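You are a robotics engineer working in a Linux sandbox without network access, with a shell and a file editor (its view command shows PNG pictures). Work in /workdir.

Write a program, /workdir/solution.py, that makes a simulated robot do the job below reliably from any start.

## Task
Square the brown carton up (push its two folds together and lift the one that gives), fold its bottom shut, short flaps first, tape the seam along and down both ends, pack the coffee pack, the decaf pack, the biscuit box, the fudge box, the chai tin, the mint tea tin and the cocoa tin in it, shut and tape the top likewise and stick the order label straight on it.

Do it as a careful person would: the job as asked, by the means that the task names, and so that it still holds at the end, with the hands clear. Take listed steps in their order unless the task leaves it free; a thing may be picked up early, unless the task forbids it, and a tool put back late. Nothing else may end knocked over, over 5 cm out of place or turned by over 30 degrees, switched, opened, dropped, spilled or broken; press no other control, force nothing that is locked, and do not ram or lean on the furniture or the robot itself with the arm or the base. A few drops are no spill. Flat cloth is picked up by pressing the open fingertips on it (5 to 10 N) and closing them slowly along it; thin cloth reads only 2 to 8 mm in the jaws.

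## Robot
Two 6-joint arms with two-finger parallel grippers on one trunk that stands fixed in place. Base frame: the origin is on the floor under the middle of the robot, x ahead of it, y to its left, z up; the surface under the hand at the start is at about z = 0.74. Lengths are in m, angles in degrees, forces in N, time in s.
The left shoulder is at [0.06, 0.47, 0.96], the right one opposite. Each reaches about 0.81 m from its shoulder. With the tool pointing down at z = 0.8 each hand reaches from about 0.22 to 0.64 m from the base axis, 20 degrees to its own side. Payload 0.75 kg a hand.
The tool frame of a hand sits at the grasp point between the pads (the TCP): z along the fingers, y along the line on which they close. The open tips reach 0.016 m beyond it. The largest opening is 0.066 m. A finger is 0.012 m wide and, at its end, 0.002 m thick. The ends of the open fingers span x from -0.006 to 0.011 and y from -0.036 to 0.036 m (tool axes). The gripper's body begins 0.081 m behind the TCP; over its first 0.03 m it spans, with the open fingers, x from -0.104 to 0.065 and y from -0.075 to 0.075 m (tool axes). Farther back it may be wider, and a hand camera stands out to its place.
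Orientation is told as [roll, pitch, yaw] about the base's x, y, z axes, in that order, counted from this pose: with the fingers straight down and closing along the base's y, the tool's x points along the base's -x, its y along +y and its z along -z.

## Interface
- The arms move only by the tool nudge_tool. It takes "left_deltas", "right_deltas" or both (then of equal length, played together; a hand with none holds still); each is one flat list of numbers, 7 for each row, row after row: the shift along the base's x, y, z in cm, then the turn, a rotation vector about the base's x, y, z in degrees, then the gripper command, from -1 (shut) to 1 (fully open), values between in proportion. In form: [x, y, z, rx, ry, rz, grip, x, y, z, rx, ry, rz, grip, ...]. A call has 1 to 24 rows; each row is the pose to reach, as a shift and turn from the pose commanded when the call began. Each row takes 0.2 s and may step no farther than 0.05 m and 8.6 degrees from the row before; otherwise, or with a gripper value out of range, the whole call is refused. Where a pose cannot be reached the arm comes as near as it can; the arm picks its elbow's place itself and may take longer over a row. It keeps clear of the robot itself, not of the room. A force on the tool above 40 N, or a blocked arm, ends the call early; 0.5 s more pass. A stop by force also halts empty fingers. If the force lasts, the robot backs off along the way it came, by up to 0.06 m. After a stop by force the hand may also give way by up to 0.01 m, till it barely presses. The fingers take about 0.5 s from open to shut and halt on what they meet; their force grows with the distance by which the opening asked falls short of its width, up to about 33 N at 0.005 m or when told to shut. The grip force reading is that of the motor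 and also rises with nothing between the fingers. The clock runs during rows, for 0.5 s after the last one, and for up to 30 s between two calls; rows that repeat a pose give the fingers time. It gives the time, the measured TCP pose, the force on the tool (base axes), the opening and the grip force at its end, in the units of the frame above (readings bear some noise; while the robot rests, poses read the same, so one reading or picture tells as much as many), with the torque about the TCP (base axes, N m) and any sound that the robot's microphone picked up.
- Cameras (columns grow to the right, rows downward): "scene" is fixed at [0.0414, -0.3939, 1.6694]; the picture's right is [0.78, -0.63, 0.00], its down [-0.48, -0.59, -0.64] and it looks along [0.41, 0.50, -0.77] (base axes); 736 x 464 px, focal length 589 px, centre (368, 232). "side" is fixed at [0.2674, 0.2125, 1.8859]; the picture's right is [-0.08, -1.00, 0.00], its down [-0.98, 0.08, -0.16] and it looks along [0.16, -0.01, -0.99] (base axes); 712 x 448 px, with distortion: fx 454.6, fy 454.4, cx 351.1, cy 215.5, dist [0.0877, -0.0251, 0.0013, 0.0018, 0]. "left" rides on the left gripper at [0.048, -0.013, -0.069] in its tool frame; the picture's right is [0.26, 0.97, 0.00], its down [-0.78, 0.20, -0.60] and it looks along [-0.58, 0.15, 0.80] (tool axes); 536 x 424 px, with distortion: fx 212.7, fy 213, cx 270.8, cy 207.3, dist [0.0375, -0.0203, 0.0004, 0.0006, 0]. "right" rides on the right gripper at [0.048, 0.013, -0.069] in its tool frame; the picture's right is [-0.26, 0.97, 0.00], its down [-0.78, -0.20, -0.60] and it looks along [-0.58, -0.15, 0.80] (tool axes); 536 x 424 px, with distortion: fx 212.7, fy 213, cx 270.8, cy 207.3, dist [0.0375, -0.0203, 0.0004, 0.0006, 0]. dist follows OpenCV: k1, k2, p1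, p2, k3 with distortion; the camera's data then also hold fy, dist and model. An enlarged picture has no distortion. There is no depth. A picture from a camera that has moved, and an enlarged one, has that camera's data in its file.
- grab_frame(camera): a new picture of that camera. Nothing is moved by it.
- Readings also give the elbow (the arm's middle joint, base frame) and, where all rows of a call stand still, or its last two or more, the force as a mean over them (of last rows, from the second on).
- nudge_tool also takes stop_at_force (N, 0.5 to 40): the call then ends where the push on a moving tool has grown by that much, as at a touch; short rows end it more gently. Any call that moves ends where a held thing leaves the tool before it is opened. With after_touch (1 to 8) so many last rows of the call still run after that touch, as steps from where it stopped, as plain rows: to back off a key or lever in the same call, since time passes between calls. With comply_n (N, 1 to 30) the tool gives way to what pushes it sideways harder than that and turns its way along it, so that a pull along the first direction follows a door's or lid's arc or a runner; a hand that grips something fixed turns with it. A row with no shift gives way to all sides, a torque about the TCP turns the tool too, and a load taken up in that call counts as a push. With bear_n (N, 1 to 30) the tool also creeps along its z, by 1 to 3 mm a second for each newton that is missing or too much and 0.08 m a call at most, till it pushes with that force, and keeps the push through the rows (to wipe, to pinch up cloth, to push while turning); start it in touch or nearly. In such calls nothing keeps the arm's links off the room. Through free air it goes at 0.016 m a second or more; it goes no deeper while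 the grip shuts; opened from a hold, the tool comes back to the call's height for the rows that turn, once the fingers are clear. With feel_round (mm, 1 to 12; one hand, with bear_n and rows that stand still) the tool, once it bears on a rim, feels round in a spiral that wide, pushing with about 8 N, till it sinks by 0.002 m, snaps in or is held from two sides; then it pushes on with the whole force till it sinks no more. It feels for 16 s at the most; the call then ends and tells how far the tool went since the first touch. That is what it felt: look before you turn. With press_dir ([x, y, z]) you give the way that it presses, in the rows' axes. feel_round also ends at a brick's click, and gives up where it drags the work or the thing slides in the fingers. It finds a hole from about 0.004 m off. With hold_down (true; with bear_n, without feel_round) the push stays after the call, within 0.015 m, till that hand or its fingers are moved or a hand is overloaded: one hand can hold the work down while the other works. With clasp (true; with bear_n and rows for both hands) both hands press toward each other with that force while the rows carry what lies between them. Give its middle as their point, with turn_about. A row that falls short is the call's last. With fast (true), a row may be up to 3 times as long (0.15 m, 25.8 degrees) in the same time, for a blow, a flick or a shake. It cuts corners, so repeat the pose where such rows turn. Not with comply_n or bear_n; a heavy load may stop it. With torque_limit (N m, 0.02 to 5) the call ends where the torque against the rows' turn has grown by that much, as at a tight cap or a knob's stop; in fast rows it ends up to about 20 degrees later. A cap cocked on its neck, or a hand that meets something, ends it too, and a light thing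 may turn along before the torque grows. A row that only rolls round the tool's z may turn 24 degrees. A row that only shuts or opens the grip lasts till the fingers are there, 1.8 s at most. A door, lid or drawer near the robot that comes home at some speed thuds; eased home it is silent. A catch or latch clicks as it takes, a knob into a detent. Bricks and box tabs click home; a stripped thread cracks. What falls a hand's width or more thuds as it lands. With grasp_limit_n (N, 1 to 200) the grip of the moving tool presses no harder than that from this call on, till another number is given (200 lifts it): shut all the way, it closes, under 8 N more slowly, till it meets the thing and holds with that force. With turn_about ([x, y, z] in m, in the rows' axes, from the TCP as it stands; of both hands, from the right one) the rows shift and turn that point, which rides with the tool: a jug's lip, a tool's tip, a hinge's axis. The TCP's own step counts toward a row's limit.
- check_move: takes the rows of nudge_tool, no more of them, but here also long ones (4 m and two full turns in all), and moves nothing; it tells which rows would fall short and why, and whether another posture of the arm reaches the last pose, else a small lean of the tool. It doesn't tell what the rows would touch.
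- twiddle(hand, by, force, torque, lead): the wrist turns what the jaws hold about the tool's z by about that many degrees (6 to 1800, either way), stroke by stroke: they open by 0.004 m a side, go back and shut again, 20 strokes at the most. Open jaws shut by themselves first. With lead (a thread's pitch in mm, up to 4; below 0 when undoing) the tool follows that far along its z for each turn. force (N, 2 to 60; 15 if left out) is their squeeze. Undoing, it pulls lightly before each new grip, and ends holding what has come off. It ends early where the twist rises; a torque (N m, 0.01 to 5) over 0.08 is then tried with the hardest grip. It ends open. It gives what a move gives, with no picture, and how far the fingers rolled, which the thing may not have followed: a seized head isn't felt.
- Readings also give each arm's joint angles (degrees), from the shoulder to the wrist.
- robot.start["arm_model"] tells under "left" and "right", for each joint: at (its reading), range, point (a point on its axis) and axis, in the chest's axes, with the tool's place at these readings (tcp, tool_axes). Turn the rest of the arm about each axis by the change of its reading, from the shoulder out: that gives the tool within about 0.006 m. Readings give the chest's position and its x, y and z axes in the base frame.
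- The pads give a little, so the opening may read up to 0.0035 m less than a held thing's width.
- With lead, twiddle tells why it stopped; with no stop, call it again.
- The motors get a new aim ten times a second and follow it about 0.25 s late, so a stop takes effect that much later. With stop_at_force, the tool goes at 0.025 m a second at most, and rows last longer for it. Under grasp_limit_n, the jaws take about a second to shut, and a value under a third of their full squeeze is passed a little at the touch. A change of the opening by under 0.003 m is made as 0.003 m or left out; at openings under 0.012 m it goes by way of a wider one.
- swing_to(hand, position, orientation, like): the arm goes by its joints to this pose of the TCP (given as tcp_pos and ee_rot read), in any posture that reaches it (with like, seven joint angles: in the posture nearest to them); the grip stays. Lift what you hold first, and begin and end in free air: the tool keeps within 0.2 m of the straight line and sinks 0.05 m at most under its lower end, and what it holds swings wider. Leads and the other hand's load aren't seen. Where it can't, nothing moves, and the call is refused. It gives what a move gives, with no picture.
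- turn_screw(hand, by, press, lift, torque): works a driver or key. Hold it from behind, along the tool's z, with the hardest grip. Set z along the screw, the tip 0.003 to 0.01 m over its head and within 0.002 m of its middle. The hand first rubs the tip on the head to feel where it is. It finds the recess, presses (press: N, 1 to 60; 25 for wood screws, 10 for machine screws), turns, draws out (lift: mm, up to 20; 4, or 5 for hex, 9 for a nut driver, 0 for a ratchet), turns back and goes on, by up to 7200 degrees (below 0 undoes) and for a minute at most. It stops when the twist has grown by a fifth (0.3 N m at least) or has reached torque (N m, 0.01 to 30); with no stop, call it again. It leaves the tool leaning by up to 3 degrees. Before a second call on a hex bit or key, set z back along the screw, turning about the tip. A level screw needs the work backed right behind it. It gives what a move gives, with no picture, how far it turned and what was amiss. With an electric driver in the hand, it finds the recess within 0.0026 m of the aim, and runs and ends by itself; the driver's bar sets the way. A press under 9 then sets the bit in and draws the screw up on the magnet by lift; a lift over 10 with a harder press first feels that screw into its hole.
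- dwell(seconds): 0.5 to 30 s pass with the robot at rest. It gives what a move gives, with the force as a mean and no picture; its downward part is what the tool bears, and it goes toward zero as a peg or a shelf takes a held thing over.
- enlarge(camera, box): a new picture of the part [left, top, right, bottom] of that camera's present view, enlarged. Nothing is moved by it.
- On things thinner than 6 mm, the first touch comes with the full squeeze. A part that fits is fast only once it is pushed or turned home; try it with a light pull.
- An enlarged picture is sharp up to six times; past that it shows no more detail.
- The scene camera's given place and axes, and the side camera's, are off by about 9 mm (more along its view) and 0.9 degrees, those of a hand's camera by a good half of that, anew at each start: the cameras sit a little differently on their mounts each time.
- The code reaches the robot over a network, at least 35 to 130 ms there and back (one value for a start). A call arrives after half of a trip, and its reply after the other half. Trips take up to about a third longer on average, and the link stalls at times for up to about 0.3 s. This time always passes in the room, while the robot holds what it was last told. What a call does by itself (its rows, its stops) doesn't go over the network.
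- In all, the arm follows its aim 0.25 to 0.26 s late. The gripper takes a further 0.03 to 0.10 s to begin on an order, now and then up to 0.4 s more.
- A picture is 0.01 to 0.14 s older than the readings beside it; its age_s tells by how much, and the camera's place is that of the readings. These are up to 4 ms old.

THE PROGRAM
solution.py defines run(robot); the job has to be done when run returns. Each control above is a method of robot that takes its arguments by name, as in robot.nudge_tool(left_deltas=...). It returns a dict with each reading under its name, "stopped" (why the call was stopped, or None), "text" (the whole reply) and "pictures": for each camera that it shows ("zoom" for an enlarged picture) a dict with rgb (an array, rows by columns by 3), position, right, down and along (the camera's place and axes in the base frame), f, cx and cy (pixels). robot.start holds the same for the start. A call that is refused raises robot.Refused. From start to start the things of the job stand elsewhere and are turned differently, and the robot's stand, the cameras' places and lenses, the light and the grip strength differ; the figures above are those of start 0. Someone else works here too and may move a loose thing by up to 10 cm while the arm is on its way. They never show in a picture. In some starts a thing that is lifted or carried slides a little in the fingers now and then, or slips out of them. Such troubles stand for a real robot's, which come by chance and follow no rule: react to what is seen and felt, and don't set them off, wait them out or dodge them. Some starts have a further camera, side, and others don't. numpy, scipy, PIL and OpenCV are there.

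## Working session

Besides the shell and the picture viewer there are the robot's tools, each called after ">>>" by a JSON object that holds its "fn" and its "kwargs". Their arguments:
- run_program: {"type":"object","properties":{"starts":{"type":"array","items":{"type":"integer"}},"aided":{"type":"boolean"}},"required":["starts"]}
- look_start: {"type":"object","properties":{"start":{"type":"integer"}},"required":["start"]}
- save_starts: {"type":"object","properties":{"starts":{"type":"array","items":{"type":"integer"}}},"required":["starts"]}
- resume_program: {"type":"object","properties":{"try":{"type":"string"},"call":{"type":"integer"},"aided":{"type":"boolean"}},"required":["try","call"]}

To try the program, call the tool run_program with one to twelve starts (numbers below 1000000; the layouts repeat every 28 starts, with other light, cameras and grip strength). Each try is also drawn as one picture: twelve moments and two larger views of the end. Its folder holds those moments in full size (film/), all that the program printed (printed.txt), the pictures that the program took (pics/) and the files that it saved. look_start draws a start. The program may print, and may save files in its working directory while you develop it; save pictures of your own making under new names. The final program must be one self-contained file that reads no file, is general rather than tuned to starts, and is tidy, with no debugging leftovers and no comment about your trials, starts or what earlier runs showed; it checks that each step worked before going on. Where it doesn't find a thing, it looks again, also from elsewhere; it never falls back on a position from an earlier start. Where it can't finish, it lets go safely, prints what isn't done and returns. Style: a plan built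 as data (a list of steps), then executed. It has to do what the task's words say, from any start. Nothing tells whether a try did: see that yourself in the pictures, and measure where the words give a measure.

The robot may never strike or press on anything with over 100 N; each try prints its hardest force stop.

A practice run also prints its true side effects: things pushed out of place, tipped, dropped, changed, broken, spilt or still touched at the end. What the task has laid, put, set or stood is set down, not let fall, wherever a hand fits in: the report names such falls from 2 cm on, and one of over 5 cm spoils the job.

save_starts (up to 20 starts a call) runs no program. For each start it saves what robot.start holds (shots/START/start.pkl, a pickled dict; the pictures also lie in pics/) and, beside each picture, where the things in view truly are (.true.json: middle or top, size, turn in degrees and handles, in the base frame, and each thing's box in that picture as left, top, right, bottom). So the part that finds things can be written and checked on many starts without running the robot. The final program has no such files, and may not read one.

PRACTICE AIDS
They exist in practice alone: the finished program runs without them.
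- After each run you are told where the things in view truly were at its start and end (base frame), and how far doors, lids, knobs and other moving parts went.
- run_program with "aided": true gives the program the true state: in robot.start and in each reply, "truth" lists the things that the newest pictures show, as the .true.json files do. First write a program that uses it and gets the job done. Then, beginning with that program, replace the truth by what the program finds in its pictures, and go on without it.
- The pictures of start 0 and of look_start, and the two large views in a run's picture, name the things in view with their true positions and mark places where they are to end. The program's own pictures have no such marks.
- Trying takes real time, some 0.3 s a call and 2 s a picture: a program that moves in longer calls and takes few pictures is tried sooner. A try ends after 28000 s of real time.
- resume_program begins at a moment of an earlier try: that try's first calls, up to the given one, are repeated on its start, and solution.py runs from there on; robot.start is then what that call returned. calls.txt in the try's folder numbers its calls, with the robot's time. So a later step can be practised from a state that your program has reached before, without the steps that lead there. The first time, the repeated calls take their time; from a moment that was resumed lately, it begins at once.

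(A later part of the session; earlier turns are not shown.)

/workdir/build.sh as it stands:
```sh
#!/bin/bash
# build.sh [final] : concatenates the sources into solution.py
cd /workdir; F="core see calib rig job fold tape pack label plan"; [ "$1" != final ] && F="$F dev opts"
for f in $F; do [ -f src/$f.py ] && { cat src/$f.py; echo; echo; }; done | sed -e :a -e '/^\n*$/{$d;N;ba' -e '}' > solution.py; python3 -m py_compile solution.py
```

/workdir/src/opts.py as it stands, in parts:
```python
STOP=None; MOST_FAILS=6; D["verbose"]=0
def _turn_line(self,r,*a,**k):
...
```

```bash
cd /workdir; cp opts_full.py src/opts.py; sed -i 's/^STOP=None/STOP=(12,0)/' src/opts.py; ./build.sh; cat src/plan.py; cat src/pack.py
```

```text
# ---------------------------------------------------------------- the plan


class Job(Labeller):
    def let_go(self):
        """Draws the hands back from whatever they are at, and sets down what they still hold."""
        rig = self.rig
        for arm in self.arms:
            if arm.holds and arm.holds is not self.label and rig.grip(arm, 0, hold=9) < 0.01:
                arm.holds.on_table = arm.holds.has_fallen = True
                arm.holds.arrange(place_of(arm.pose @ arm.in_hand))
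                arm.carry()
            if not arm.holds:
                rig.grip(arm, max(0.04, arm.opening), grasp_limit_n=200)
            room, pose = rig.clearance(arm, arm.opening), arm.aim
            ways = [[pose.back(0.05).shifted(0.03 * Z)], [pose.shifted(0.06 * Z)], [pose.back(0.04)], [pose.shifted(0.1 * Z), pose.shifted(0.2 * Z)],
                    [pose.shifted(0.025 * X + 0.01 * Z), pose.shifted(0.03 * X + 0.08 * Z)]]
            way = max((way for way in ways if ease(arm, way)), default=[pose],
                      key=lambda way: min(room(way[-1]), 0.02) + min(room(pose.toward(way[0], 0.5)), 0.01))
            rig.move(arm, *way, speed=0.1)
        for arm in self.arms:
            if arm.holds in self.goods.values():
                self.put_aside(arm)
        if not self.gun.on_table:
            self.put_gun()

    def recover(self):
        self.let_go()
        if self.gun.has_fallen:
            self.seek(self.gun)
        if self.carton.pose:
            self.watch()
        if self.gun.has_fallen and self.gun.gap(SPOT) < WORK_RADIUS:
            self.put_gun()


SHUT_AND_TAPE = [(Job.fold_long,), (Job.take_gun,), (Job.tape,), (Job.put_gun,)]
GUN_BACK = ("see that the gun is back in its place", [(Job.put_gun,)], (Job.is_gun_back,))
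# stages: what is to be done, the steps that do it, and the check that tells whether it is
PLAN = [
    ("find the things", [(Job.survey,)], (Job.are_found,)),
    ("make room for the carton", [(Job.make_room,)], (Job.has_room,)),
    ("square the carton up", [(Job.free_folds,), (Job.square,)], (Job.is_square,)),
    ("stand it up", [(Job.stand_up,)], (Job.is_standing,)),
    ("fold the bottom's short flaps", [(Job.shift, 90, 0.02), (Job.fold_short, 150, (45, 0))], (Job.are_folded, SHORT, 70)),
    ("shut and tape the bottom", [(Job.shift, -18, 0.02), *SHUT_AND_TAPE], (Job.is_taped,)),
    GUN_BACK,
    ("turn the carton over", [(Job.turn_over,)], (Job.is_open_side_up,)),
    *[("pack the " + name, [(Job.watch,), (Job.shift, PACKING_YAW, 0.003), (Job.make_way, name), (Job.pack, name)], (Job.is_packed, name))
      for name in SLOTS],
    ("fold the top's short flaps", [(Job.watch,), (Job.shift, -68, 0.003), (Job.fold_short, 122, (32, 8))], (Job.are_folded, SHORT, 55)),
    ("fold a long flap over them", [(Job.trap_short,)], (Job.are_folded, LONG[:1], 25)),
    ("shut and tape the top", [(Job.shift, -18, 0.003), *SHUT_AND_TAPE], (Job.is_taped,)),
    ("take the label", [(Job.take_label,)], (Job.has_label,)),
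    ("stick it on", [(Job.lay_label,), (Job.smooth_label,)], (Job.is_labelled,)),
    GUN_BACK,
]
TRIES, PATIENCE = 5, 450  # how often a stage is tried, and for how many seconds each time


def do_stage(job, name, steps, check):
    """Does a stage's steps till its check is passed; after a mishap, the check tells whether they are still needed."""
    call = lambda step, *arguments: step(job, *arguments)
    for job.attempt in range(TRIES):
        job.rig.allow(PATIENCE)
        try:
            if job.attempt:
                job.recover()
                if call(*check):
                    return True
            for step in steps:
                call(*step)
            if call(*check):
                return True
            print("%s: it didn't work" % name)
        except Exception as trouble:
            print("%s: %s" % (name, trouble))
    return False


def run(robot):
    job = Job(robot)
    for done, stage in enumerate(PLAN):
        if not do_stage(job, *stage):
            print("Not done: " + "; ".join(name for name, _, _ in PLAN[done:]))
            job.rig.allow(PATIENCE)
            try:
                job.let_go()
            except Exception as trouble:
                print("letting go: %s" % trouble)
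            return
    print("Done.")
# ---------------------------------------------------------------- the job: packing

PACKING_YAW, FLOOR, WORK_RADIUS = -55, -0.0965, 0.165
# the goods' places in the carton, in three rows; they may lie a little farther out along their row
SLOTS = {"coffee pack": (-0.047, 0.058), "decaf pack": (0.058, 0.058), "biscuit box": (-0.045, -0.058), "fudge box": (0.055, -0.058),
         "chai tin": (0.064, -0.002), "mint tea tin": (0.0065, -0.002), "cocoa tin": (-0.051, -0.002)}


def way_down(pose):
    """The poses by which a hand comes to a good."""
    return [pose.back(0.08).shifted(0.025 * Z), pose.back(0.022).shifted(0.015 * Z), pose]


def pushed_round(item, end, side, angle):
    """A good's pose once a push on a long side, near an end, has turned it so far."""
    pivot = -end * X * (0.27 * norm(item.size[:2])) ** 2 / (item.size[0] / 2 - 0.011)
    return item.pose.turned(Z, -end * side * angle, item.pose @ pivot)


def way_round(item, end, side, angle, axes):
    """The poses by which shut fingers with these axes push a good round."""
    def hand(share, off=0.0, up=0.0):
        pose = pushed_round(item, end, side, angle * share)
        off += 0.006 + max(0.0, 0.014 * side * pose.R[:, 1] @ axes[:, 2] / -axes[2, 2])
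        return fingertip(pose @ (item.size * vec(end / 2, side / 2, 1) + vec(-0.011 * end, side * off, up - 0.014)), axes)
    return [hand(0, 0.01, 0.03).back(0.06), hand(0, 0.01, 0.025), hand(0, 0.01), *map(hand, np.linspace(0, 1, 5)), hand(1, 0.008, 0.02).back(0.05)]


def way_along(item, shift, axes):
    """The poses by which shut fingers with these axes draw a good along by its top."""
    hand = lambda share, up=0.0: fingertip(vec(*item.state[:2], TABLE + item.blocks[0][1][2] + 0.002 + up) + share * shift, axes)
    return [hand(0, 0.03).back(0.05), hand(0, 0.03), hand(0, 0.012), *map(hand, (0, 0, 0.5, 1)), hand(1, 0.03).back(0.03)]


def way_in(arm, top, item, grasp):
    """The best way of a good from above the carton into its slot, with its score; goods along a wall go in tilted."""
    (x, y), options = SLOTS[item.name], []
    column, row = round(x / 0.06), round(y / 0.06)
    for yaw, tilt, dx in product((0, 180), (20, 24, 26, 28) if row else (0,), {0.0, 0.006 * column}):
        slot = Pose((x + dx, y, FLOOR + 0.003), rot(Z, yaw)).turned(X, row * tilt, vec(0, y - row * item.size[1] / 2, FLOOR + 0.003))
        hull = slot @ grasp @ HAND_HULL
        gaps = (vec(LENGTH, WIDTH) / 2 - np.abs(hull[:, :2])).min(1) + 0.005 * (HAND_HULL[:, 2] < -0.1)  # what comes later only brushes the flaps aside
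        fit = gaps[hull[:, 2] < FLAP + 0.012].min()
        if fit > 0.005:
            low = top @ slot @ grasp
            above = [low.shifted(0.22 * Z).turned(np.cross(low.p - arm.shoulder, Z), turn) for turn in (0, 10, 20, 30)]
            way = [next((pose for pose in above if arm.slack(pose) > 5), above[-1]), low.shifted(0.11 * Z), low]
            options.append((less(ease(arm, way, enough=6), tilt / 15 - abs(dx) / 0.01 - min(fit, 0.014) / 0.0015), way))
    return max((option for option in options if option[0] is not None), key=lambda option: option[0], default=None)


def packing_carton():
    """The carton as it is to stand for packing."""
    carton = Carton()
    carton.lying = False
    carton.arrange(np.r_[SPOT, PACKING_YAW, 90, np.full(4, 90), np.zeros(4)])
    return carton


class Packer(Taper):
    """Moves the goods."""

    def picks(self, item, blocks, pose=None):
        """The free ways to take a good by its long sides: (score, (arm, the good's turn that the grasp is told in, grasp))."""
        spare = 0.4 * (item.size[0] - item.size[1])
        faces = [Pose(), Pose().turned(X, 180, item.centre)] if item.stance == "on end" else [Pose()]
        turns = [face @ Pose(R=rot(Z, yaw)) for face in faces for yaw in range(0, 360, item.period)]
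        for arm in self.arms:
            room = self.rig.clearance(arm, 0.064, blocks)
            for along, tilt, turn in product({0.0, -spare, spare}, (0, -12, 12, -24, 24, -33, 33, -41, 41, -48, 48), turns):
                grasp = fingertip(vec(along, 0, item.size[2] - 0.018), tool_axes(lean(tilt, 0), Y))
                way = way_down((pose or item.pose) @ turn @ grasp)
                score = ease(arm, way[::-1]) and room(way[0]) > 0.01 and ease(arm, way[:0:-1], room, 8)
                if score:
                    yield score - abs(along) / 0.01 - 2 * (tilt / 30) ** 2, (arm, turn, grasp)

    def nudges(self, item, blocks):
        """The free ways to draw or turn a good on the table, best so that it can then be gripped: (score, (arm, way, force, its pose then))."""
        arm = min(self.arms, key=lambda arm: norm(item.pose.p - arm.shoulder))
        room, out = self.rig.clearance(arm, 0, blocks), math.degrees(math.atan2(*(item.pose.p - arm.shoulder)[1::-1]))
        shifts = [-length * heading(out + aside) for length, aside in product((0.05, 0.09, 0.13), (0, 30, -30, 55, -55))]
        moves = [(item.pose.shifted(shift), partial(way_along, item, shift), 2 * unit(shift) - 4 * Z, norm(shift) / 0.05) for shift in shifts]
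        moves += [(pushed_round(item, *manner), partial(way_round, item, *manner), np.zeros(3), 3 + manner[2] / 30)
                  for manner in product((1, -1), (1, -1), (25, 40, 55, 70)) if item.stance != "on end"]
        for pose, way_for, force, cost in moves:
            gap = gap_to(blocks[1:], np.vstack([item.pose.toward(pose, share) @ item.balls[:, :3] for share in (0.5, 0.75, 1)]))
            then = sorted(score for score, _ in self.picks(item, blocks, pose)) if gap > 0.03 else []
            gain = then[-1] + min(len(then), 12) / 2 if then else -60 * norm(pose.p - arm.shoulder)
            for tilt, roll in product((15, 25, 33, 41), (1, -1)) if then or (gap > 0.03 and force.any()) else []:
                way = way_for(tool_axes(lean(tilt, out), roll * heading(out + 90)))
                score = ease(arm, way) and ease(arm, way, room, 6)
                if score:
                    yield score + gain + min(gap, 0.06) / 0.005 - tilt / 8 - cost, (arm, way, force, pose)

    def plan_packing(self, item, carton):
        """The best pick that takes a good straight into a carton, if there is one."""
        best = (-np.inf, None)
        for score, (arm, turn, grasp) in sorted(self.picks(item, self.obstacles(item, self.carton) + carton.bulk()), key=lambda pick: -pick[0]):
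            way = score + 16 > best[0] and way_in(arm, carton.top, item, grasp)
            if way and score + way[0] > best[0]:
                best = (score + way[0], (arm, turn, grasp))
        return best[1]

    def lift(self, item, choose):
        """Takes a good up by the pick that `choose` gives; gives the arm that has it."""
        rig = self.rig

        def plan():
            arm, turn, grasp = pick = choose()
            self.stand_back(rig.other(arm))
            return {arm: way_down(item.pose @ turn @ grasp)[:2]}, pick

        arm, turn, grasp = self.approach(item, plan)
        way = way_down(item.pose @ turn @ grasp)
        rig.move(arm, way[1], way[2], speed=0.08)
        if not -0.008 < rig.grip(arm, 0, hold=9, grasp_limit_n=12) - item.size[1] < 0.007:
            raise Failed("the %s isn't between the fingers" % item.name)
        item.on_table = False
        if item.stance == "on end":
            item.rest("flat")
        arm.carry(item, grasp.inv())
        rig.push(arm, way[1], way[0], speed=0.1)
        return arm

    def nudge(self, item):
        """Draws or turns a good with a fingertip to where it can be gripped."""
        rig = self.rig

        def plan():
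            arm, way, force, pose = best_of(self.nudges(item, self.obstacles(item)), "reach the " + item.name)
            self.stand_back(rig.other(arm))
            return {arm: way[:2]}, (arm, [item.pose.inv() @ hand for hand in way], force, pose)

        arm, way, force, pose = self.approach(item, plan)
        way = [item.pose @ hand for hand in way]
        rig.grip(arm, 0, grasp_limit_n=200)
        rig.move(arm, way[1], way[2], speed=0.06)
        rig.push(arm, *way[3:], load=[force * Z] + [force] * (len(way) - 5) + [np.zeros(3)], speed=0.04)
        item.arrange(place_of(pose))
        self.find(item)

    def spare_place(self, arm, busy):
        """The hand's way to a free place, outside some circles, from where the good that it holds can be packed."""
        item, carton, blocks = arm.holds, self.carton, self.obstacles()[1:]
        room, came_from = self.rig.clearance(arm, 0.066, blocks), item.state
        busy = busy + [(SPOT, WORK_RADIUS + 0.06)] + [(carton.state[:2] + (0, y), 0.13) for y in (-0.3, 0.17) if carton.lying]
        spots = [vec(x, y, TABLE) for x in np.arange(0.29, 0.63, 0.025) for y in np.arange(-0.45, 0.56, 0.025)
                 if all(norm(at - (x, y)) > radius for at, radius in busy)]
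        cost = lambda spot: (norm(spot[:2] - came_from[:2]) - 5 * min(gap_to(blocks, [spot]), 0.09)
                             + 3 * max(0.55, min(norm((spot - other.shoulder)[:2]) for other in self.arms)))
        for spot in sorted(spots, key=cost)[:80]:
            for yaw in range(0, 360, 30):
                item.arrange([*spot[:2], yaw])
                way = way_down(item.pose @ arm.in_hand.inv())
                free = gap_to(blocks, item.pose @ item.balls[:, :3]) > 0.045 and ease(arm, way[::-1])
                if free and (ease(arm, way, room) or 0) > 7 and self.plan_packing(item, packing_carton()):
                    return way
        raise Failed("there is no place for the " + item.name)

    def put_aside(self, arm, *busy):
        way = self.spare_place(arm, list(busy))
        self.rig.travel({arm: way[:2]})
        self.rig.settle(arm)
        self.set_down(arm, way[2], 0.066)
        self.rig.move(arm, way[1], way[0], speed=0.12)

    def can_move(self, item, blocks):
        return any(self.picks(item, blocks)) or any(self.nudges(item, blocks))

    def draw_carton_from(self, item):
        """Draws the standing carton away from a good that it hems in, if that lets a hand get at the good."""
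        carton, known, options = self.carton, self.carton.state, []
        away, blocks = unit(vec(*(known[:2] - item.state[:2]), 0)), self.obstacles(carton, item)[1:]
        for aside, length, turn in product((0, 35, -35, 70, -70), (0.04, 0.07, 0.1), (0, 25, -25)):
            carton.arrange(known + np.r_[length * (rot(Z, aside) @ away)[:2], turn, np.zeros(9)])
            outline = np.linspace(carton.corners[:4], np.roll(carton.corners[:4], 1, 1), 5).reshape(-1, 3)
            if gap_to(blocks + item.bulk(), outline) > 0.015:
                scores = [score for score, _ in self.picks(item, self.obstacles(item))]
                options.append((max(scores, default=-20) + min(len(scores), 12) / 2 + item.gap(carton.state) / 0.03 - length / 0.02 - abs(turn) / 25, carton.state))
        for _, state in sorted(options, key=lambda option: -option[0])[:8]:
            carton.arrange(state)
            frees = self.can_move(item, self.obstacles(item))
            carton.arrange(known)
            if frees and any(self.holds_to_shift(self.way_to(state[:2], state[2], 0.003))):
                return self.shift(state[2], 0.003, state[:2])
        carton.arrange(known)

    def fetch(self, item):
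        """Brings a good to where it is out of the way and easier to pack from, or else the carton or the neighbour that hems it in."""
        busy, blocks = [], self.obstacles(item)
        if not (self.carton.lying or item.gap(self.carton.state) > 0.25 or any(self.picks(item, blocks))):
            if self.attempt > 1 or not any(self.nudges(item, blocks)):
                self.draw_carton_from(item)
        if not self.can_move(item, self.obstacles(item)):
            busy.append((item.state[:2], 0.25))
            near = sorted((other for other in self.goods.values() if other is not item and other.on_table and other.gap(item.state) < 0.2
                           and self.can_move(other, self.obstacles(other))), key=lambda other: other.gap(item.state))
            item = next((other for other in near if self.can_move(item, self.obstacles(item, other))), (near + [item])[0])
        if any(self.picks(item, self.obstacles(item))):
            self.put_aside(self.lift(item, lambda: best_of(self.picks(item, self.obstacles(item)), "take the " + item.name)), *busy)
        else:
            self.nudge(item)

    def in_the_way(self):
        """The goods that lie where the carton is to be worked on, or that no hand could get at once it stands there."""
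        blocks = ROOM + packing_carton().bulk()
        return [item for item in self.goods.values() if item.gap(SPOT) < WORK_RADIUS or not self.can_move(item, blocks)]

    def make_room(self):
        for item in self.in_the_way():
            for _ in range(3):
                if item in self.in_the_way():
                    self.fetch(item)

    def has_room(self):
        return not self.in_the_way()

    def make_way(self, name):
        """Parts the goods beside a slot of the middle row with the backs of the fingers, which will need that room."""
        rig, item = self.rig, self.goods[name]
        if round(SLOTS[name][1] / 0.06):
            return
        grasps = [fingertip(0.018 * Z, tool_axes(lean(tilt, 0), Y)) for tilt in range(-36, 37, 6)]
        ways = [(arm, way_in(arm, self.carton.top, item, grasp)) for arm, grasp in product(self.arms, grasps)]
        arm, (above, over, low) = best_of([(way[0] + 3 * arm.side, (arm, way[1])) for arm, way in ways if way], "reach into the carton")
        self.stand_back(rig.other(arm))
        rig.travel({arm: [above]}, grip=jaws(0.02))
        low = self.lower(arm, name, over, low)
        rig.grip(arm, 0.061, hold=4)
        rig.grip(arm, 0.05)
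        rig.push(arm, low.shifted(0.03 * Z), over, above, speed=0.12)

    def lower(self, arm, name, above, low):
        """Lowers a hand to a good's slot in short steps; gives where it ends.

        If it meets something, it tries again a little aside: away from the walls, or lower down from the good's neighbour.
        """
        rig, (column, row), aside = self.rig, np.round(np.array(SLOTS[name]) / 0.06), np.zeros(3)
        is_stuck = lambda: arm.pose.p[2] - arm.aim.p[2] > 0.007
        for across in (-row or 1, -2 * row or -1, 0):
            shift = 0.006 * self.carton.top.R @ aside
            rig.move(arm, above.shifted(shift), speed=0.12)
            rig.settle(arm)
            for height in (0.08, 0.06, 0.04, 0.02, 0):
                if height:
                    rig.move(arm, low.shifted(shift + height * Z), speed=0.1)
                if is_stuck() or not height:
                    rig.push(arm, low.shifted(shift + height * Z), hold=1)
                if is_stuck():
                    break
            else:
                return arm.aim
            aside = vec(-column, across, 0) if height > 0.03 else vec(column, 0 if row else 0.7 * across, 0)
        if arm.pose.p[2] - low.p[2] > 0.04:
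            raise Failed("the hand doesn't get down to the place for the " + name)
        return arm.aim

    def pack(self, name):
        rig, item, carton = self.rig, self.goods[name], self.carton

        def choose():
            for _ in range(4):
                pick = self.plan_packing(item, carton)
                if pick:
                    return pick
                self.fetch(item)
                if item not in self.in_the_way():
                    self.shift(PACKING_YAW, 0.003)
            raise Failed("there is no way to pack the " + name)

        arm = self.lift(item, choose)
        way = way_in(arm, carton.top, item, arm.in_hand.inv())[1]
        rig.travel({arm: way[:1]})
        if not self.confirm(carton, [rig.look(rig.other(arm))]):
            raise Failed("the carton has moved")
        low = self.lower(arm, name, *way[1:])
        upright = (low @ arm.in_hand).R[:, 2]
        self.set_down(arm, low, 0.066 if upright[2] < 0.99 else item.size[1] + 0.008)
        item.on_table = False
        rig.push(arm, low.shifted(0.022 * upright), way[1], way[0], speed=0.12)

    def sees_inside(self, item):
        """Looks down into the carton for a good."""
        floor = self.carton.top @ Pose(FLOOR * Z)
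        for arm in self.arms:
            for x, y, z in ((0, 0.01, 0.34), (-0.05, 0.04, 0.33), (0.03, 0.07, 0.33)):
                pose = self.rig.vantage(arm, floor.p, [floor.p + vec(x, y * arm.side, z)])
                if pose:
                    self.rig.travel({arm: [pose, pose]}, grip=1)
                    views = [self.rig.look(arm)]
                    for area in (around(floor @ (*SLOTS[item.name], 0), 0.02), around(floor.p, 0.11)):
                        place, fit = search(views, item, area)
                        if fit > 0.4 and np.all(np.abs(floor.inv() @ vec(*place[:2], TABLE))[:2] < (LENGTH / 2 - 0.01, WIDTH / 2 - 0.01)):
                            return True
            self.stand_back(arm)
        return False

    def is_packed(self, name):
        """Looks for a good where it was left, in the carton or on the table, and if it isn't seen there, in the other place."""
        item = self.goods[name]
        here, there = (self.seek, self.sees_inside) if item.on_table else (self.sees_inside, self.seek)
        if not here(item) and there(item):
            item.on_table = not item.on_table
        return not item.on_table
```

>>> {"fn": "resume_program", "kwargs": {"try": "212_start130", "call": 334, "aided": true}}

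```text
start 130: the program ran to its end; ended at 652 s after 93 calls; force stops 0; side effects: none; picture: runs/213_start130/film.png
truly, at the start (base frame, m): brown carton middle [0.418, -0.034, 0.742], turned -79.0 degrees; coffee pack middle [0.285, 0.146, 0.757], turned 89.0 degrees; brown carton inside top [0.374, -0.043, 0.828], turned -79.0 degrees; decaf pack middle [0.39, 0.183, 0.757], turned -79.0 degrees; biscuit box middle [0.471, 0.26, 0.755], turned 81.0 degrees; fudge box middle [0.604, 0.096, 0.754], turned 144.0 degrees; chai tin middle [0.384, 0.355, 0.758], turned -137.0 degrees; mint tea tin middle [0.649, 0.235, 0.758], turned -156.0 degrees; cocoa tin middle [0.554, 0.424, 0.758], turned -26.0 degrees; order label middle [0.747, -0.357, 0.815], turned -70.0 degrees; brown carton left bottom flap middle [0.323, -0.017, 0.749], turned to 0.0 degrees (shut 90.0, open 0.0); brown carton front bottom flap middle [0.326, -0.052, 0.742], turned to 0.0 degrees (shut 90.0, open 0.0); brown carton left wall middle [0.411, 0.001, 0.749], turned to 2.0 degrees (shut 90.0, open 0.0); brown carton back bottom flap middle [0.36, -0.219, 0.752], turned to 0.0 degrees (shut 90.0, open 0.0); brown carton back wall middle [0.452, -0.2, 0.752], turned to 178.0 degrees (shut 90.0, open 0.0); brown carton right bottom flap middle [0.37, -0.253, 0.745], turned to -0.0 degrees (shut 90.0, open 0.0)
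truly, at the end (base frame, m): brown carton middle [0.451, 0.013, 0.792], turned -51.0 degrees; coffee pack middle [0.39, 0.032, 0.764], turned -52.0 degrees; brown carton inside top [0.383, -0.042, 0.748], turned -51.0 degrees; decaf pack middle [0.458, -0.057, 0.764], turned -50.0 degrees; biscuit box middle [0.311, -0.035, 0.762], turned -51.0 degrees; fudge box middle [0.375, -0.121, 0.761], turned 128.0 degrees; chai tin middle [0.384, 0.355, 0.758], turned -137.0 degrees; mint tea tin middle [0.649, 0.235, 0.758], turned -156.0 degrees; cocoa tin middle [0.554, 0.424, 0.758], turned -26.0 degrees; order label middle [0.747, -0.357, 0.815], turned -70.0 degrees; brown carton front top flap middle [0.45, 0.012, 0.886], turned to 1.3 degrees (shut 90.0, open 0.0); brown carton left top flap middle [0.308, 0.051, 0.882], turned to -0.0 degrees (shut 90.0, open 0.0); brown carton back top flap middle [0.319, -0.101, 0.886], turned to 0.2 degrees (shut 90.0, open 0.0); brown carton right top flap middle [0.461, -0.139, 0.882], turned to 0.0 degrees (shut 90.0, open 0.0); brown carton left wall middle [0.308, 0.051, 0.792], turned to 87.9 degrees (shut 90.0, open 0.0); brown carton back wall middle [0.319, -0.101, 0.792], turned to 92.1 degrees (shut 90.0, open 0.0)
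truly, parts that move: brown carton left bottom flap turns from 90 (shut) to 0 (open) degrees: 0 at the start, 0 to 154.7 on the way, 89.9 at the end; brown carton front bottom flap turns from 90 (shut) to 0 (open) degrees: 0 at the start, 0 to 90.4 on the way, 90.2 at the end; brown carton left wall turns from 90 (shut) to 0 (open) degrees: 2 at the start, 2 to 135 on the way, 87.9 at the end; brown carton back bottom flap turns from 90 (shut) to 0 (open) degrees: 0 at the start, -0.6 to 90.4 on the way, 90.2 at the end; brown carton back wall turns from 90 (shut) to 0 (open) degrees: 178 at the start, 45 to 178 on the way, 92.1 at the end; brown carton right bottom flap turns from 90 (shut) to 0 (open) degrees: -0 at the start, -0 to 152.7 on the way, 89.9 at the end; brown carton left top flap turns from 90 (shut) to 0 (open) degrees: 0 at the start, 0 to 0 on the way, -0 at the end; brown carton front top flap turns from 90 (shut) to 0 (open) degrees: 0 at the start, 0 to 4.5 on the way, 1.3 at the end
```

```bash
cd /workdir; cut -c1-220 runs/213_start130/printed.txt | tail -50
```

```text
(no output)
```

View /workdir/runs/213_start130/film.png

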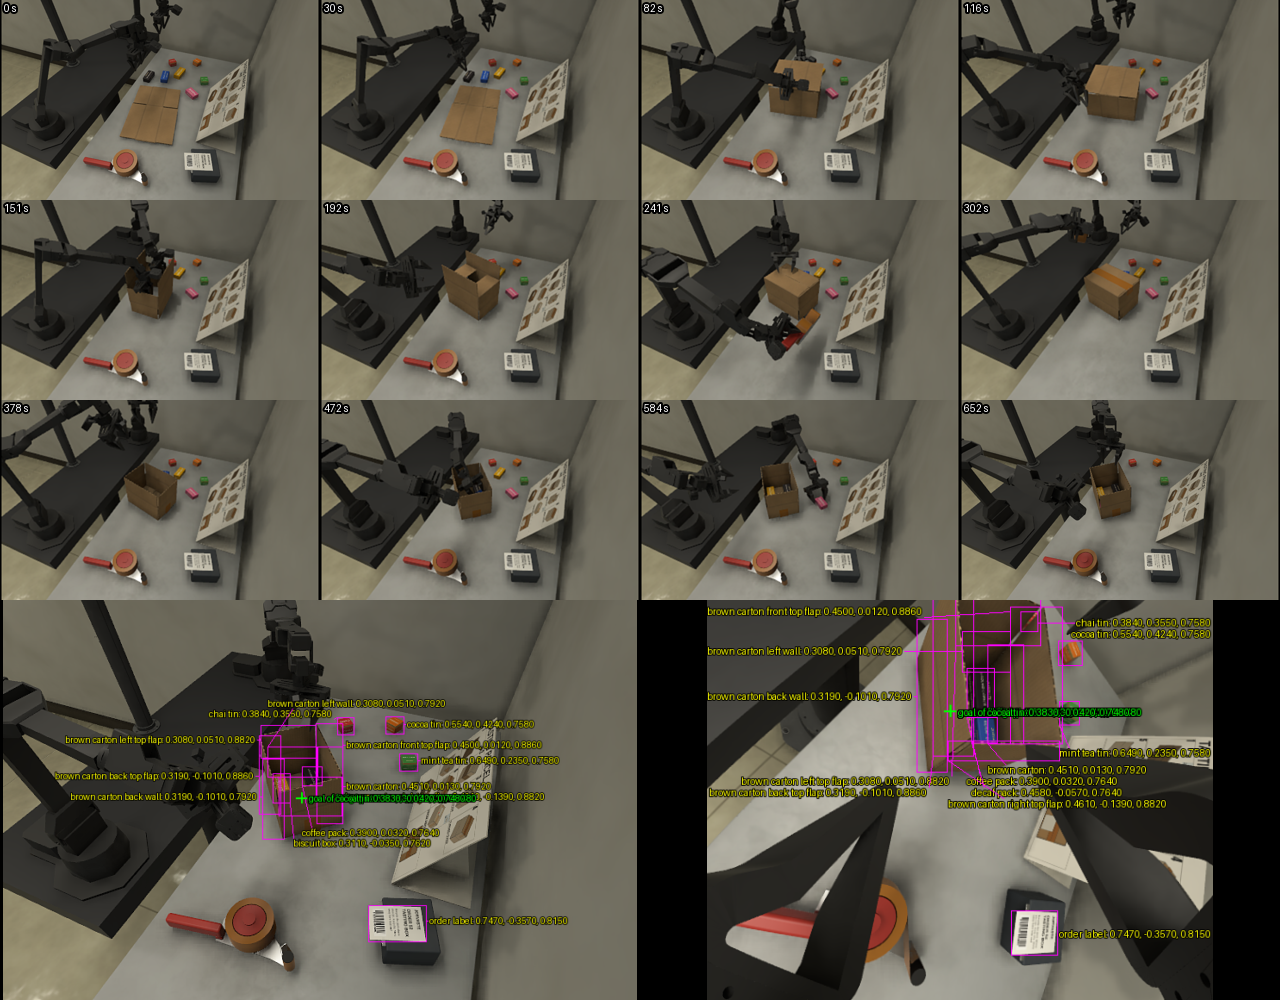

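```bash
cd /workdir; ls -la runs/213_start130/ | head -20; cat odd.sh; cat lg.sh; cat logs.sh
```

```text
total 9076
drwxr-xr-x   4 agent agent    4096 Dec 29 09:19 .
drwxr-xr-x 348 agent agent   12288 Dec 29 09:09 ..
-rw-r--r--   1 agent agent    9648 Jan  1  1970 calls.txt
-rw-r--r--   1 agent agent  440977 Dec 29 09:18 end.png
drwxr-xr-x   2 agent agent    4096 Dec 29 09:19 film
-rw-r--r--   1 agent agent 1320596 Jan  1  1970 film.png
-rw-r--r--   1 agent agent    1398 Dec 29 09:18 log.txt
drwxr-xr-x   2 agent agent    4096 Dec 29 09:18 pics
-rw-r--r--   1 agent agent       0 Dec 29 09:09 printed.txt
-rw-r--r--   1 agent agent  147512 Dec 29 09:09 solution.py
-rw-r--r--   1 agent agent  307748 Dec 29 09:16 v0537_confirm.pkl
-rw-r--r--   1 agent agent  297493 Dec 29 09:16 v0538_confirm.pkl
-rw-r--r--   1 agent agent  297303 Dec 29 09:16 v0538_pick.pkl
-rw-r--r--   1 agent agent  306848 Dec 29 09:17 v0541_confirm.pkl
-rw-r--r--   1 agent agent  303225 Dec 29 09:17 v0541_pick.pkl
-rw-r--r--   1 agent agent  308099 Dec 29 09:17 v0546_confirm.pkl
-rw-r--r--   1 agent agent  300785 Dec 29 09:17 v0547_confirm.pkl
-rw-r--r--   1 agent agent  298444 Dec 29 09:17 v0558_pick.pkl
-rw-r--r--   1 agent agent  312335 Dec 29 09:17 v0563_confirm.pkl
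#!/bin/bash
# odd.sh n : only the unusual lines of the last n runs
cd /workdir; for d in $(ls -dt runs/*/ | head -${1:-1} | sort); do echo "== $d $(grep -h 'ALL DONE\|NOT DONE' $d/log.txt | cut -c1-40) | turn $(grep -h 'turn t=' $d/log.txt | awk '$3=="angle"{printf "%s ", $4}')"; grep -v '^STEP [0-9.]* [a-z_]* .*t=\|watch t=\|confirm True\|pick_out True\|check t=\|set down\|lifted\|taped share [01]\.[0-19]\|inside True\|turn t=\|lowered.*aside(0,0,0)\|parted\|handy\|heard: snap$\|roller (\|sized q\|took label\|has label True\|labelled True\|ALL DONE\|^    \|spare place' $d/log.txt | cut -c1-150 | head -${2:-14}; grep -h parted $d/log.txt | grep -o '[a-z]* at([-0-9,]*) yaw [-0-9]* tilt [1-9][0-9]*' | sort -u | head -3; done
#!/bin/bash
# lg.sh RUNDIR from to : log lines of one run between two times
cd /workdir; python3 - runs/$1 ${2:-0} ${3:-99999} <<'PY'
import sys,re
R=sys.argv[1]; a,b=map(float,sys.argv[2:4]); t=0
calls=[(int(l.split()[0]),float(l.split()[1])) for l in open(R+'/calls.txt') if l[0].isdigit()]
for l in open(R+'/log.txt'):
    l=l.rstrip(); m=re.search(r't=([\d.]+)',l)
    if m: t=float(m[1])
    if l.startswith('STEP') and m: l+=' call %d'%min(calls,key=lambda c:abs(c[1]-t))[0]
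    if a<=t<=b: print(l[:230])
PY
#!/bin/bash
[ ${1:-1} -gt 12 ] && { echo "n is a COUNT of last runs"; exit; }
# logs.sh n [grep-v pattern]: logs of the last n runs, with call numbers for the steps
cd /workdir; for R in $(ls -d runs/* | sort -t/ -k2 -n | tail -${1:-1}); do echo "== $R"; python3 - $R "${2:-^$}" <<'PY'
import sys,re
R=sys.argv[1]
try: calls=[(int(l.split()[0]),float(l.split()[1])) for l in open(R+'/calls.txt') if l[0].isdigit()]
except Exception: calls=[]
for l in open(R+'/log.txt'):
    l=l.rstrip()
    if re.search(sys.argv[2],l): continue
    m=re.match(r'(STEP|ALL).* t=([\d.]+)',l)
    if m and calls: l+=' call %d'%min(calls,key=lambda c:abs(c[1]-float(m[2])))[0]
    print(l[:260])
PY
done
```

```bash
cd /workdir; cat runs/213_start130/log.txt | cut -c1-200; tail -95 runs/213_start130/calls.txt | cut -c1-100 | head -60
```

```text
resume (np.float64(0.0), (11, 3))
STEP 11.3 pack fudge box t=528.6
   confirm True q0.89 fudg(-4,-4,-1)
   pick_out True q0.88 fudg(-1,1,-1)
   confirm True q0.88 fudg(-1,1,-1)
   pick_out True q0.77 fudg(-3,-4,-2)
   confirm True q0.77 fudg(-3,-4,-2)
   confirm True q0.77 fudg(-3,-4,-2)
   pick_out True q0.90 fudg(-4,-3,-1)
   confirm True q0.90 fudg(-4,-3,-1)
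   confirm True q0.90 fudg(-4,-3,-1)
   turn fudge box (572,8,-36)
   confirm True q0.74 fudg(-4,-4,-2)
   confirm True q0.85 fudg(-2,-6,0)
   pick_out True q0.90 fudg(-3,-3,0)
   turned t=559 (563,-10,-41)
   watch t=576 m0.97 q0.77 n4 est (321,-69,793) y-56 sh88 U(-3,-1,3,2) | err(-8,-1,1) -0.6 up(0,0,10) phi88 
   confirm True q0.91 fudg(-4,-4,0)
   confirm True q0.90 fudg(-3,-4,0)
   lifted fudge box t=588 left g(-19,0,25) z(54,0,-84) o43.9
   spare place fudge box (515,150,0)
   set down t=595.8 | l p(495,149,765) e(-1,-1,0) r0.4 F(-3,4,3) o65.7
   watch t=616 m0.97 q0.76 n4 est (380,-48,793) y-52 sh87 U(-1,2,-2,2) | err(-5,-4,1) -0.7 up(0,0,10) phi88 
   confirm True q0.91 fudg(-3,-3,-1)
   confirm True q0.91 fudg(-2,-3,-1)
   lifted fudge box t=631 left g(-4,0,26) z(41,0,-91) o43.7
   lowered fudg aside(0,0,0) t=642.0 | l p(377,-114,783) e(0,1,0) r0.5 F(-8,11,3) o43.7
   set down t=644.4 | l p(377,-114,783) e(0,0,-1) r0.5 F(-6,8,4) o65.5
   inside True fit 0.79 at(55,-55,-82) yaw 0 tilt 0
STEP 12.0 stop t=651.8
333 526.2 s grab_frame
334 528.6 s nudge_tool
335 530.0 s nudge_tool
336 533.4 s nudge_tool
337 536.6 s nudge_tool
338 537.4 s nudge_tool
339 537.4 s grab_frame
340 538.5 s nudge_tool
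341 538.5 s grab_frame
342 538.6 s grab_frame
343 538.8 s grab_frame
344 539.9 s nudge_tool
345 541.1 s nudge_tool
346 541.9 s nudge_tool
347 541.9 s grab_frame
348 542.1 s grab_frame
349 544.9 s nudge_tool
350 546.0 s nudge_tool
351 546.8 s nudge_tool
352 546.9 s grab_frame
353 547.9 s nudge_tool
354 548.0 s grab_frame
355 549.4 s nudge_tool
356 550.9 s nudge_tool
357 554.4 s nudge_tool
358 558.7 s nudge_tool
359 558.7 s grab_frame
360 563.1 s nudge_tool
361 563.2 s grab_frame
362 564.8 s nudge_tool
363 566.2 s nudge_tool
364 568.4 s nudge_tool
365 569.8 s nudge_tool
366 570.7 s nudge_tool
367 573.4 s nudge_tool
368 573.4 s grab_frame
369 573.5 s grab_frame
370 576.4 s nudge_tool
371 576.5 s grab_frame
372 576.5 s grab_frame
373 578.2 s nudge_tool
374 580.8 s nudge_tool
375 581.5 s nudge_tool
376 581.6 s grab_frame
377 582.6 s nudge_tool
378 582.7 s grab_frame
379 584.1 s nudge_tool
380 586.7 s nudge_tool
381 588.5 s nudge_tool
382 591.0 s nudge_tool
383 591.8 s nudge_tool
384 592.6 s nudge_tool
385 594.2 s nudge_tool
386 595.8 s nudge_tool
387 597.3 s nudge_tool
388 601.1 s nudge_tool
389 601.9 s nudge_tool
390 602.0 s grab_frame
391 603.6 s nudge_tool
392 605.0 s nudge_tool
```

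```bash
cd /workdir; cp opts_full.py src/opts.py; ./build.sh final; cp solution.py old/final_v4.py; cp -r src old/src_0920; wc solution.py; grep -n -i 'truth\|pickle\|open(\|start [0-9]\|debug\|TODO\|trial' solution.py; cat src/core.py
```

```text
  2431  16253 131032 solution.py
698:                best, state = max([(best, state)] + [(score(trial), trial) for trial in (state + step, state - step)], key=lambda t: t[0])
"""Squares up, shuts, tapes, packs and labels a carton with two arms, by what the hands' cameras show.

From the bottom up: geometry, a model of the soft arms, finding things in pictures, calibration, moving,
the job's steps with their checks, and at the end the PLAN that lists them and `run`, which carries it out.
"""
import math
import re
from functools import partial
from itertools import product
import numpy as np
import cv2
from scipy.spatial.transform import Rotation
from scipy.spatial import ConvexHull

# ---------------------------------------------------------------- geometry

X, Y, Z = np.eye(3)
DOWN = np.diag([-1.0, 1.0, -1.0])


def vec(*a):
    return np.array(a, float)


def unit(v):
    v = np.asarray(v, float)
    return v / np.linalg.norm(v)


def norm(v):
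    return float(np.linalg.norm(v))


def from_turn(v):
    """The rotation of a rotation vector in degrees."""
    return cv2.Rodrigues(np.radians(v))[0]


def rot(axis, deg):
    return from_turn(unit(axis) * deg)


def turn_of(R):
    """The rotation vector of a rotation, in degrees."""
    return np.degrees(Rotation.from_matrix(R).as_rotvec())


def heading(deg):
    return vec(math.cos(math.radians(deg)), math.sin(math.radians(deg)), 0.0)


def wrap(deg, period=360.0):
    return (deg + period / 2) % period - period / 2


class Pose:
    """A rigid transform: a point and three axes (the columns of R)."""

    def __init__(self, p=(0, 0, 0), R=None):
        self.p = np.array(p, float)
        self.R = np.eye(3) if R is None else np.array(R, float)

    def __matmul__(self, other):
        if isinstance(other, Pose):
            return Pose(self.p + self.R @ other.p, self.R @ other.R)
        return np.asarray(other, float) @ self.R.T + self.p

    def inv(self):
        return Pose(-self.R.T @ self.p, self.R.T)

    def shifted(self, d):
        return Pose(self.p + d, self.R)

    def back(self, distance):
        return self.shifted(-distance * self.R[:, 2])

    def turned(self, axis, deg, about=None):
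        about = self.p if about is None else about
        Q = rot(axis, deg)
        return Pose(about + Q @ (self.p - about), Q @ self.R)

    def toward(self, other, t):
        return Pose(self.p + t * (other.p - self.p), from_turn(t * turn_of(other.R @ self.R.T)) @ self.R)

    def gap(self, other):
        return norm(other.p - self.p), norm(turn_of(other.R @ self.R.T))

    def is_near(self, other, distance, angle):
        return bool(np.all(np.array(self.gap(other)) < (distance, angle)))


def tool_axes(along, closing):
    """Tool axes with the fingers along one direction, closing as near as can be along another."""
    z = unit(along)
    y = unit(closing - z * np.dot(closing, z))
    return np.column_stack([np.cross(y, z), y, z])


def lean(tilt, toward):
    """A direction tilted from straight down toward a heading."""
    return heading(toward) * math.sin(math.radians(tilt)) - Z * math.cos(math.radians(tilt))


def fingertip(point, axes, off=0.0):
    """The tool pose that has a fingertip, so far off the middle along the closing line, at a point."""
    return Pose(point - axes @ vec(0.0025, off, 0.016), axes)


def jaws(width):
    """The gripper command for an opening."""
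    return float(np.clip(width / 0.033 - 1, -1, 1))


# ---------------------------------------------------------------- arms

UPPER_ARM, UPPER_BEND, FOREARM, HAND = 0.3059, 11.31, 0.300, 0.200
JOINT_DRAG = vec(0.13, 0.62, 0.40, 0.28, 0.18, 0.22)  # degrees by which friction holds each joint back
JOINT_STIFFNESS = vec(1.25, 5.5, 4.8, 1.0, 2.1, 0.8)  # N m for each degree
MOST_GIVE = 7.0  # degrees; a joint that lags more counts as blocked
# the corners of the hand's rail, its two cameras and its motor, in tool axes
HAND_HULL = np.array([[x, y, z] for x in (-0.02, 0.02) for y in (-0.075, -0.04, 0.04, 0.075) for z in (-0.081, -0.111)]
                     + [[0.065, y, z] for y in (-0.025, 0.025) for z in (-0.06, -0.095)]
                     + [[x, y, z] for x in (-0.104, -0.065) for y in (-0.025, 0.025) for z in (-0.095, -0.145)]
                     + [[x, y, z] for x in (-0.035, 0.035) for y in (-0.035, 0.035) for z in (-0.14, -0.19, -0.235)])
# balls (x, y, z, radius) that cover one finger, counted from its pad, and the rest of the hand, in tool axes
FINGER_BALLS = np.array([[0.0025, 0.001, 0.011, 0.006], [0.002, 0.006, -0.012, 0.010], [0, 0.011, -0.036, 0.014], [0, 0.015, -0.06, 0.019]])
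HAND_BALLS = np.array([[0, y, -0.098, 0.026] for y in (-0.055, -0.02, 0.02, 0.055)]
                      + [[0.045, 0, -0.078, 0.028], [-0.082, 0, -0.12, 0.035], [-0.045, 0, -0.11, 0.02],
                         [0, 0, -0.14, 0.042], [0, 0, -0.19, 0.045], [0, 0, -0.22, 0.048]])
BEAM_FRONT, BEAM_TOP, SHOULDER_RADIUS = 0.174, 0.85, 0.095  # the beam that carries the arms, and their feet on it
JOINT_RANGE = np.array([[-175, 175], [-104, 70], [2, 178], [-175, 175], [-105, 126], [-175, 175]], float)


class Arm:
    """One arm: its kinematics, its last reading and the pose that it is told to hold."""

    def __init__(self, name, start):
        self.name = name
        self.side = 1.0 if name == "left" else -1.0
        self.shoulder = np.array(start["arm_model"][name]["point"][1]) + start["chest position"]
        self.offsets, self.lens = np.zeros(6), Pose()
        self.grey = self.clear = self.tips = None
        self.read(start)
        self.aim, self.sent = self.pose, self.told
        self.sag, self.sense, self.load = np.zeros(6), np.zeros(6), np.zeros(3)
        self.grip = 1.0 if self.opening > 0.06 else -1.0
        self.carry()

    def carry(self, thing=None, in_hand=None):
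        """Notes what the hand holds and its pose in tool axes, and so its shape, its weight and the point that it pushes with."""
        self.holds, self.in_hand = thing, in_hand
        if thing:
            self.carried = np.column_stack([in_hand @ thing.balls[:, :3], thing.balls[:, 3]])
            self.weight, self.centre, self.contact = thing.weight, in_hand @ thing.centre, in_hand @ thing.contact
        else:
            self.carried, self.weight, self.centre, self.contact = np.zeros((0, 4)), 0.0, np.zeros(3), np.zeros(3)

    def read(self, reply):
        get = lambda key: reply[self.name + "_" + key]
        self.told = Pose(get("tcp_pos"), Rotation.from_euler("xyz", get("ee_rot"), degrees=True).as_matrix() @ DOWN)
        self.joints = np.delete(np.array(get("joint angles"), float), 2)
        self.pose = self.correction(self.joints) @ self.told
        self.force = np.array(get("force"), float)
        self.torque = np.array(get("ft_torque"), float)
        self.opening = get("opening")

    def correction(self, q):
        """What the joints' offsets do to the tool's pose in this posture."""
        return self.chain(q + self.offsets)[2] @ self.chain(q)[2].inv()

    def posture(self, pose, near):
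        """The joint readings, nearest to the given ones, at which the tool truly has this pose."""
        q = min(self.postures(pose)[0], key=lambda q: np.abs(wrap(q - near)).sum())
        return q - self.offsets

    def give(self, q, force):
        """By how much the joints give way when the tool pushes with a force and bears what it carries."""
        if not (force.any() or self.weight):
            return np.zeros(6)
        work = lambda tool: (tool @ self.contact) @ force + (tool @ self.centre)[2] * self.weight
        at = work(self.chain(q)[2])
        give = vec(*[work(self.chain(q + step)[2]) - at for step in np.degrees(1e-4) * np.eye(6)]) / 1e-4 / JOINT_STIFFNESS
        return give * MOST_GIVE / max(MOST_GIVE, np.abs(give).max())

    def order(self, pose, force, before):
        """The pose to command, so that the tool truly gets to this one and pushes there with a force, and its posture."""
        q = self.posture(pose, before)
        self.sense = np.clip(self.sense + wrap(q - before) / 0.1, -1, 1)
        lead = self.chain(q + JOINT_DRAG * self.sense + self.give(q, force))[2] @ self.chain(q + self.offsets)[2].inv()
        order = lead @ pose
        return Pose(order.p + self.sag[:3], from_turn(self.sag[3:]) @ order.R), q

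    def learn_sag(self):
        """Takes what a free move fell short by as the arm's sag."""
        miss = np.r_[self.aim.p - self.pose.p, turn_of(self.aim.R @ self.pose.R.T)]
        most = vec(0.012, 0.012, 0.03, 6, 6, 6)
        self.sag = np.clip(self.sag + 0.8 * miss, -most, most)

    def felt(self):
        """The force on the point of contact, from the joints' torques less their friction and the weight carried."""
        q = self.joints + self.offsets
        tool = self.chain(q)[2]
        moved = [self.chain(q + step)[2] for step in np.degrees(1e-4) * np.eye(6)]
        rates = lambda point: np.array([other @ point - tool @ point for other in moved]) / 1e-4
        spins = np.radians([turn_of(other.R @ tool.R.T) for other in moved]) / 1e-4
        friction = JOINT_DRAG * JOINT_STIFFNESS
        torques = rates(np.zeros(3)) @ self.force + spins @ self.torque + rates(self.centre)[:, 2] * self.weight + friction * self.sense
        trust = 1 / (friction * (1 - 0.7 * np.abs(self.sense)))
        return np.linalg.lstsq(np.vstack([rates(self.contact) * trust[:, None], np.eye(3) / 10]), np.r_[torques * trust, 0, 0, 0], rcond=None)[0]

    def slack(self, pose):
        """How many degrees (or thrice as many millimetres) the arm has to spare at this pose; below 0 it can't take it."""
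        (q, _), span = self.postures(pose)
        q, hull = q - self.offsets, pose @ HAND_HULL
        beam = min(np.maximum(hull[:, 0] - BEAM_FRONT, hull[:, 2] - BEAM_TOP).min(),
                   np.maximum(np.hypot(*(hull - self.shoulder)[:, :2].T) - SHOULDER_RADIUS, hull[:, 2] - self.shoulder[2] - 0.04).min())
        return min((q - JOINT_RANGE[:, 0]).min(), (JOINT_RANGE[:, 1] - q).min(), q[4] - 8,
                   (UPPER_ARM + FOREARM - 0.003 - span) / 0.003, beam / 0.003)

    def chain(self, q):
        """The elbow, the wrist and the tool pose at these joint angles."""
        base = rot(Z, -self.side * q[0])
        elbow = self.shoulder + base @ rot(Y, q[1] + UPPER_BEND) @ Z * UPPER_ARM
        fore = base @ rot(Y, q[1] + q[2])
        wrist = elbow + fore @ Z * FOREARM
        R = fore @ rot(Z, -self.side * q[3]) @ rot(Y, q[4]) @ rot(Z, -self.side * q[5])
        return elbow, wrist, Pose(wrist + R @ Z * HAND, R)

    def balls(self, q, opening, laden=True):
        """Balls that cover the arm at these joint angles, and what it carries."""
        elbow, wrist, tool = self.chain(q)
        finger = FINGER_BALLS + vec(0, opening / 2, 0, 0)
        hand = np.vstack([finger, finger * vec(1, -1, 1, 1), HAND_BALLS] + [self.carried] * laden)
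        share = np.linspace(0.2, 1, 5)[:, None]
        links = np.vstack([self.shoulder + share * (elbow - self.shoulder), wrist + share * (elbow - wrist)])
        return np.vstack([tool @ hand[:, :3], links]), np.r_[hand[:, 3], np.full(len(links), 0.045)]

    def postures(self, pose):
        """The two sets of joint angles (elbow up) that give a tool pose, and how far the wrist is stretched out."""
        w = pose.p - pose.R[:, 2] * HAND - self.shoulder
        span = norm(w)
        d = min(max(span, 0.05), UPPER_ARM + FOREARM - 1e-6)
        yaw = math.degrees(math.atan2(w[1], w[0]))
        lean = math.degrees(math.atan2(math.hypot(w[0], w[1]), w[2]))
        inner = math.degrees(math.acos((UPPER_ARM ** 2 + d * d - FOREARM ** 2) / (2 * UPPER_ARM * d)))
        bend = math.degrees(math.acos((d * d - UPPER_ARM ** 2 - FOREARM ** 2) / (2 * UPPER_ARM * FOREARM)))
        q1, q2 = lean - inner - UPPER_BEND, bend + UPPER_BEND
        M = (rot(Z, yaw) @ rot(Y, q1 + q2)).T @ pose.R
        b = math.degrees(math.acos(min(1.0, max(-1.0, M[2, 2]))))
        a = math.degrees(math.atan2(M[1, 2], M[0, 2]))
        c = math.degrees(math.atan2(M[2, 1], -M[2, 0]))
        s = -self.side
        return [vec(s * yaw, q1, q2, wrap(s * a), b, wrap(s * c)),
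                vec(s * yaw, q1, q2, wrap(s * a + 180), -b, wrap(s * c + 180))], span
```

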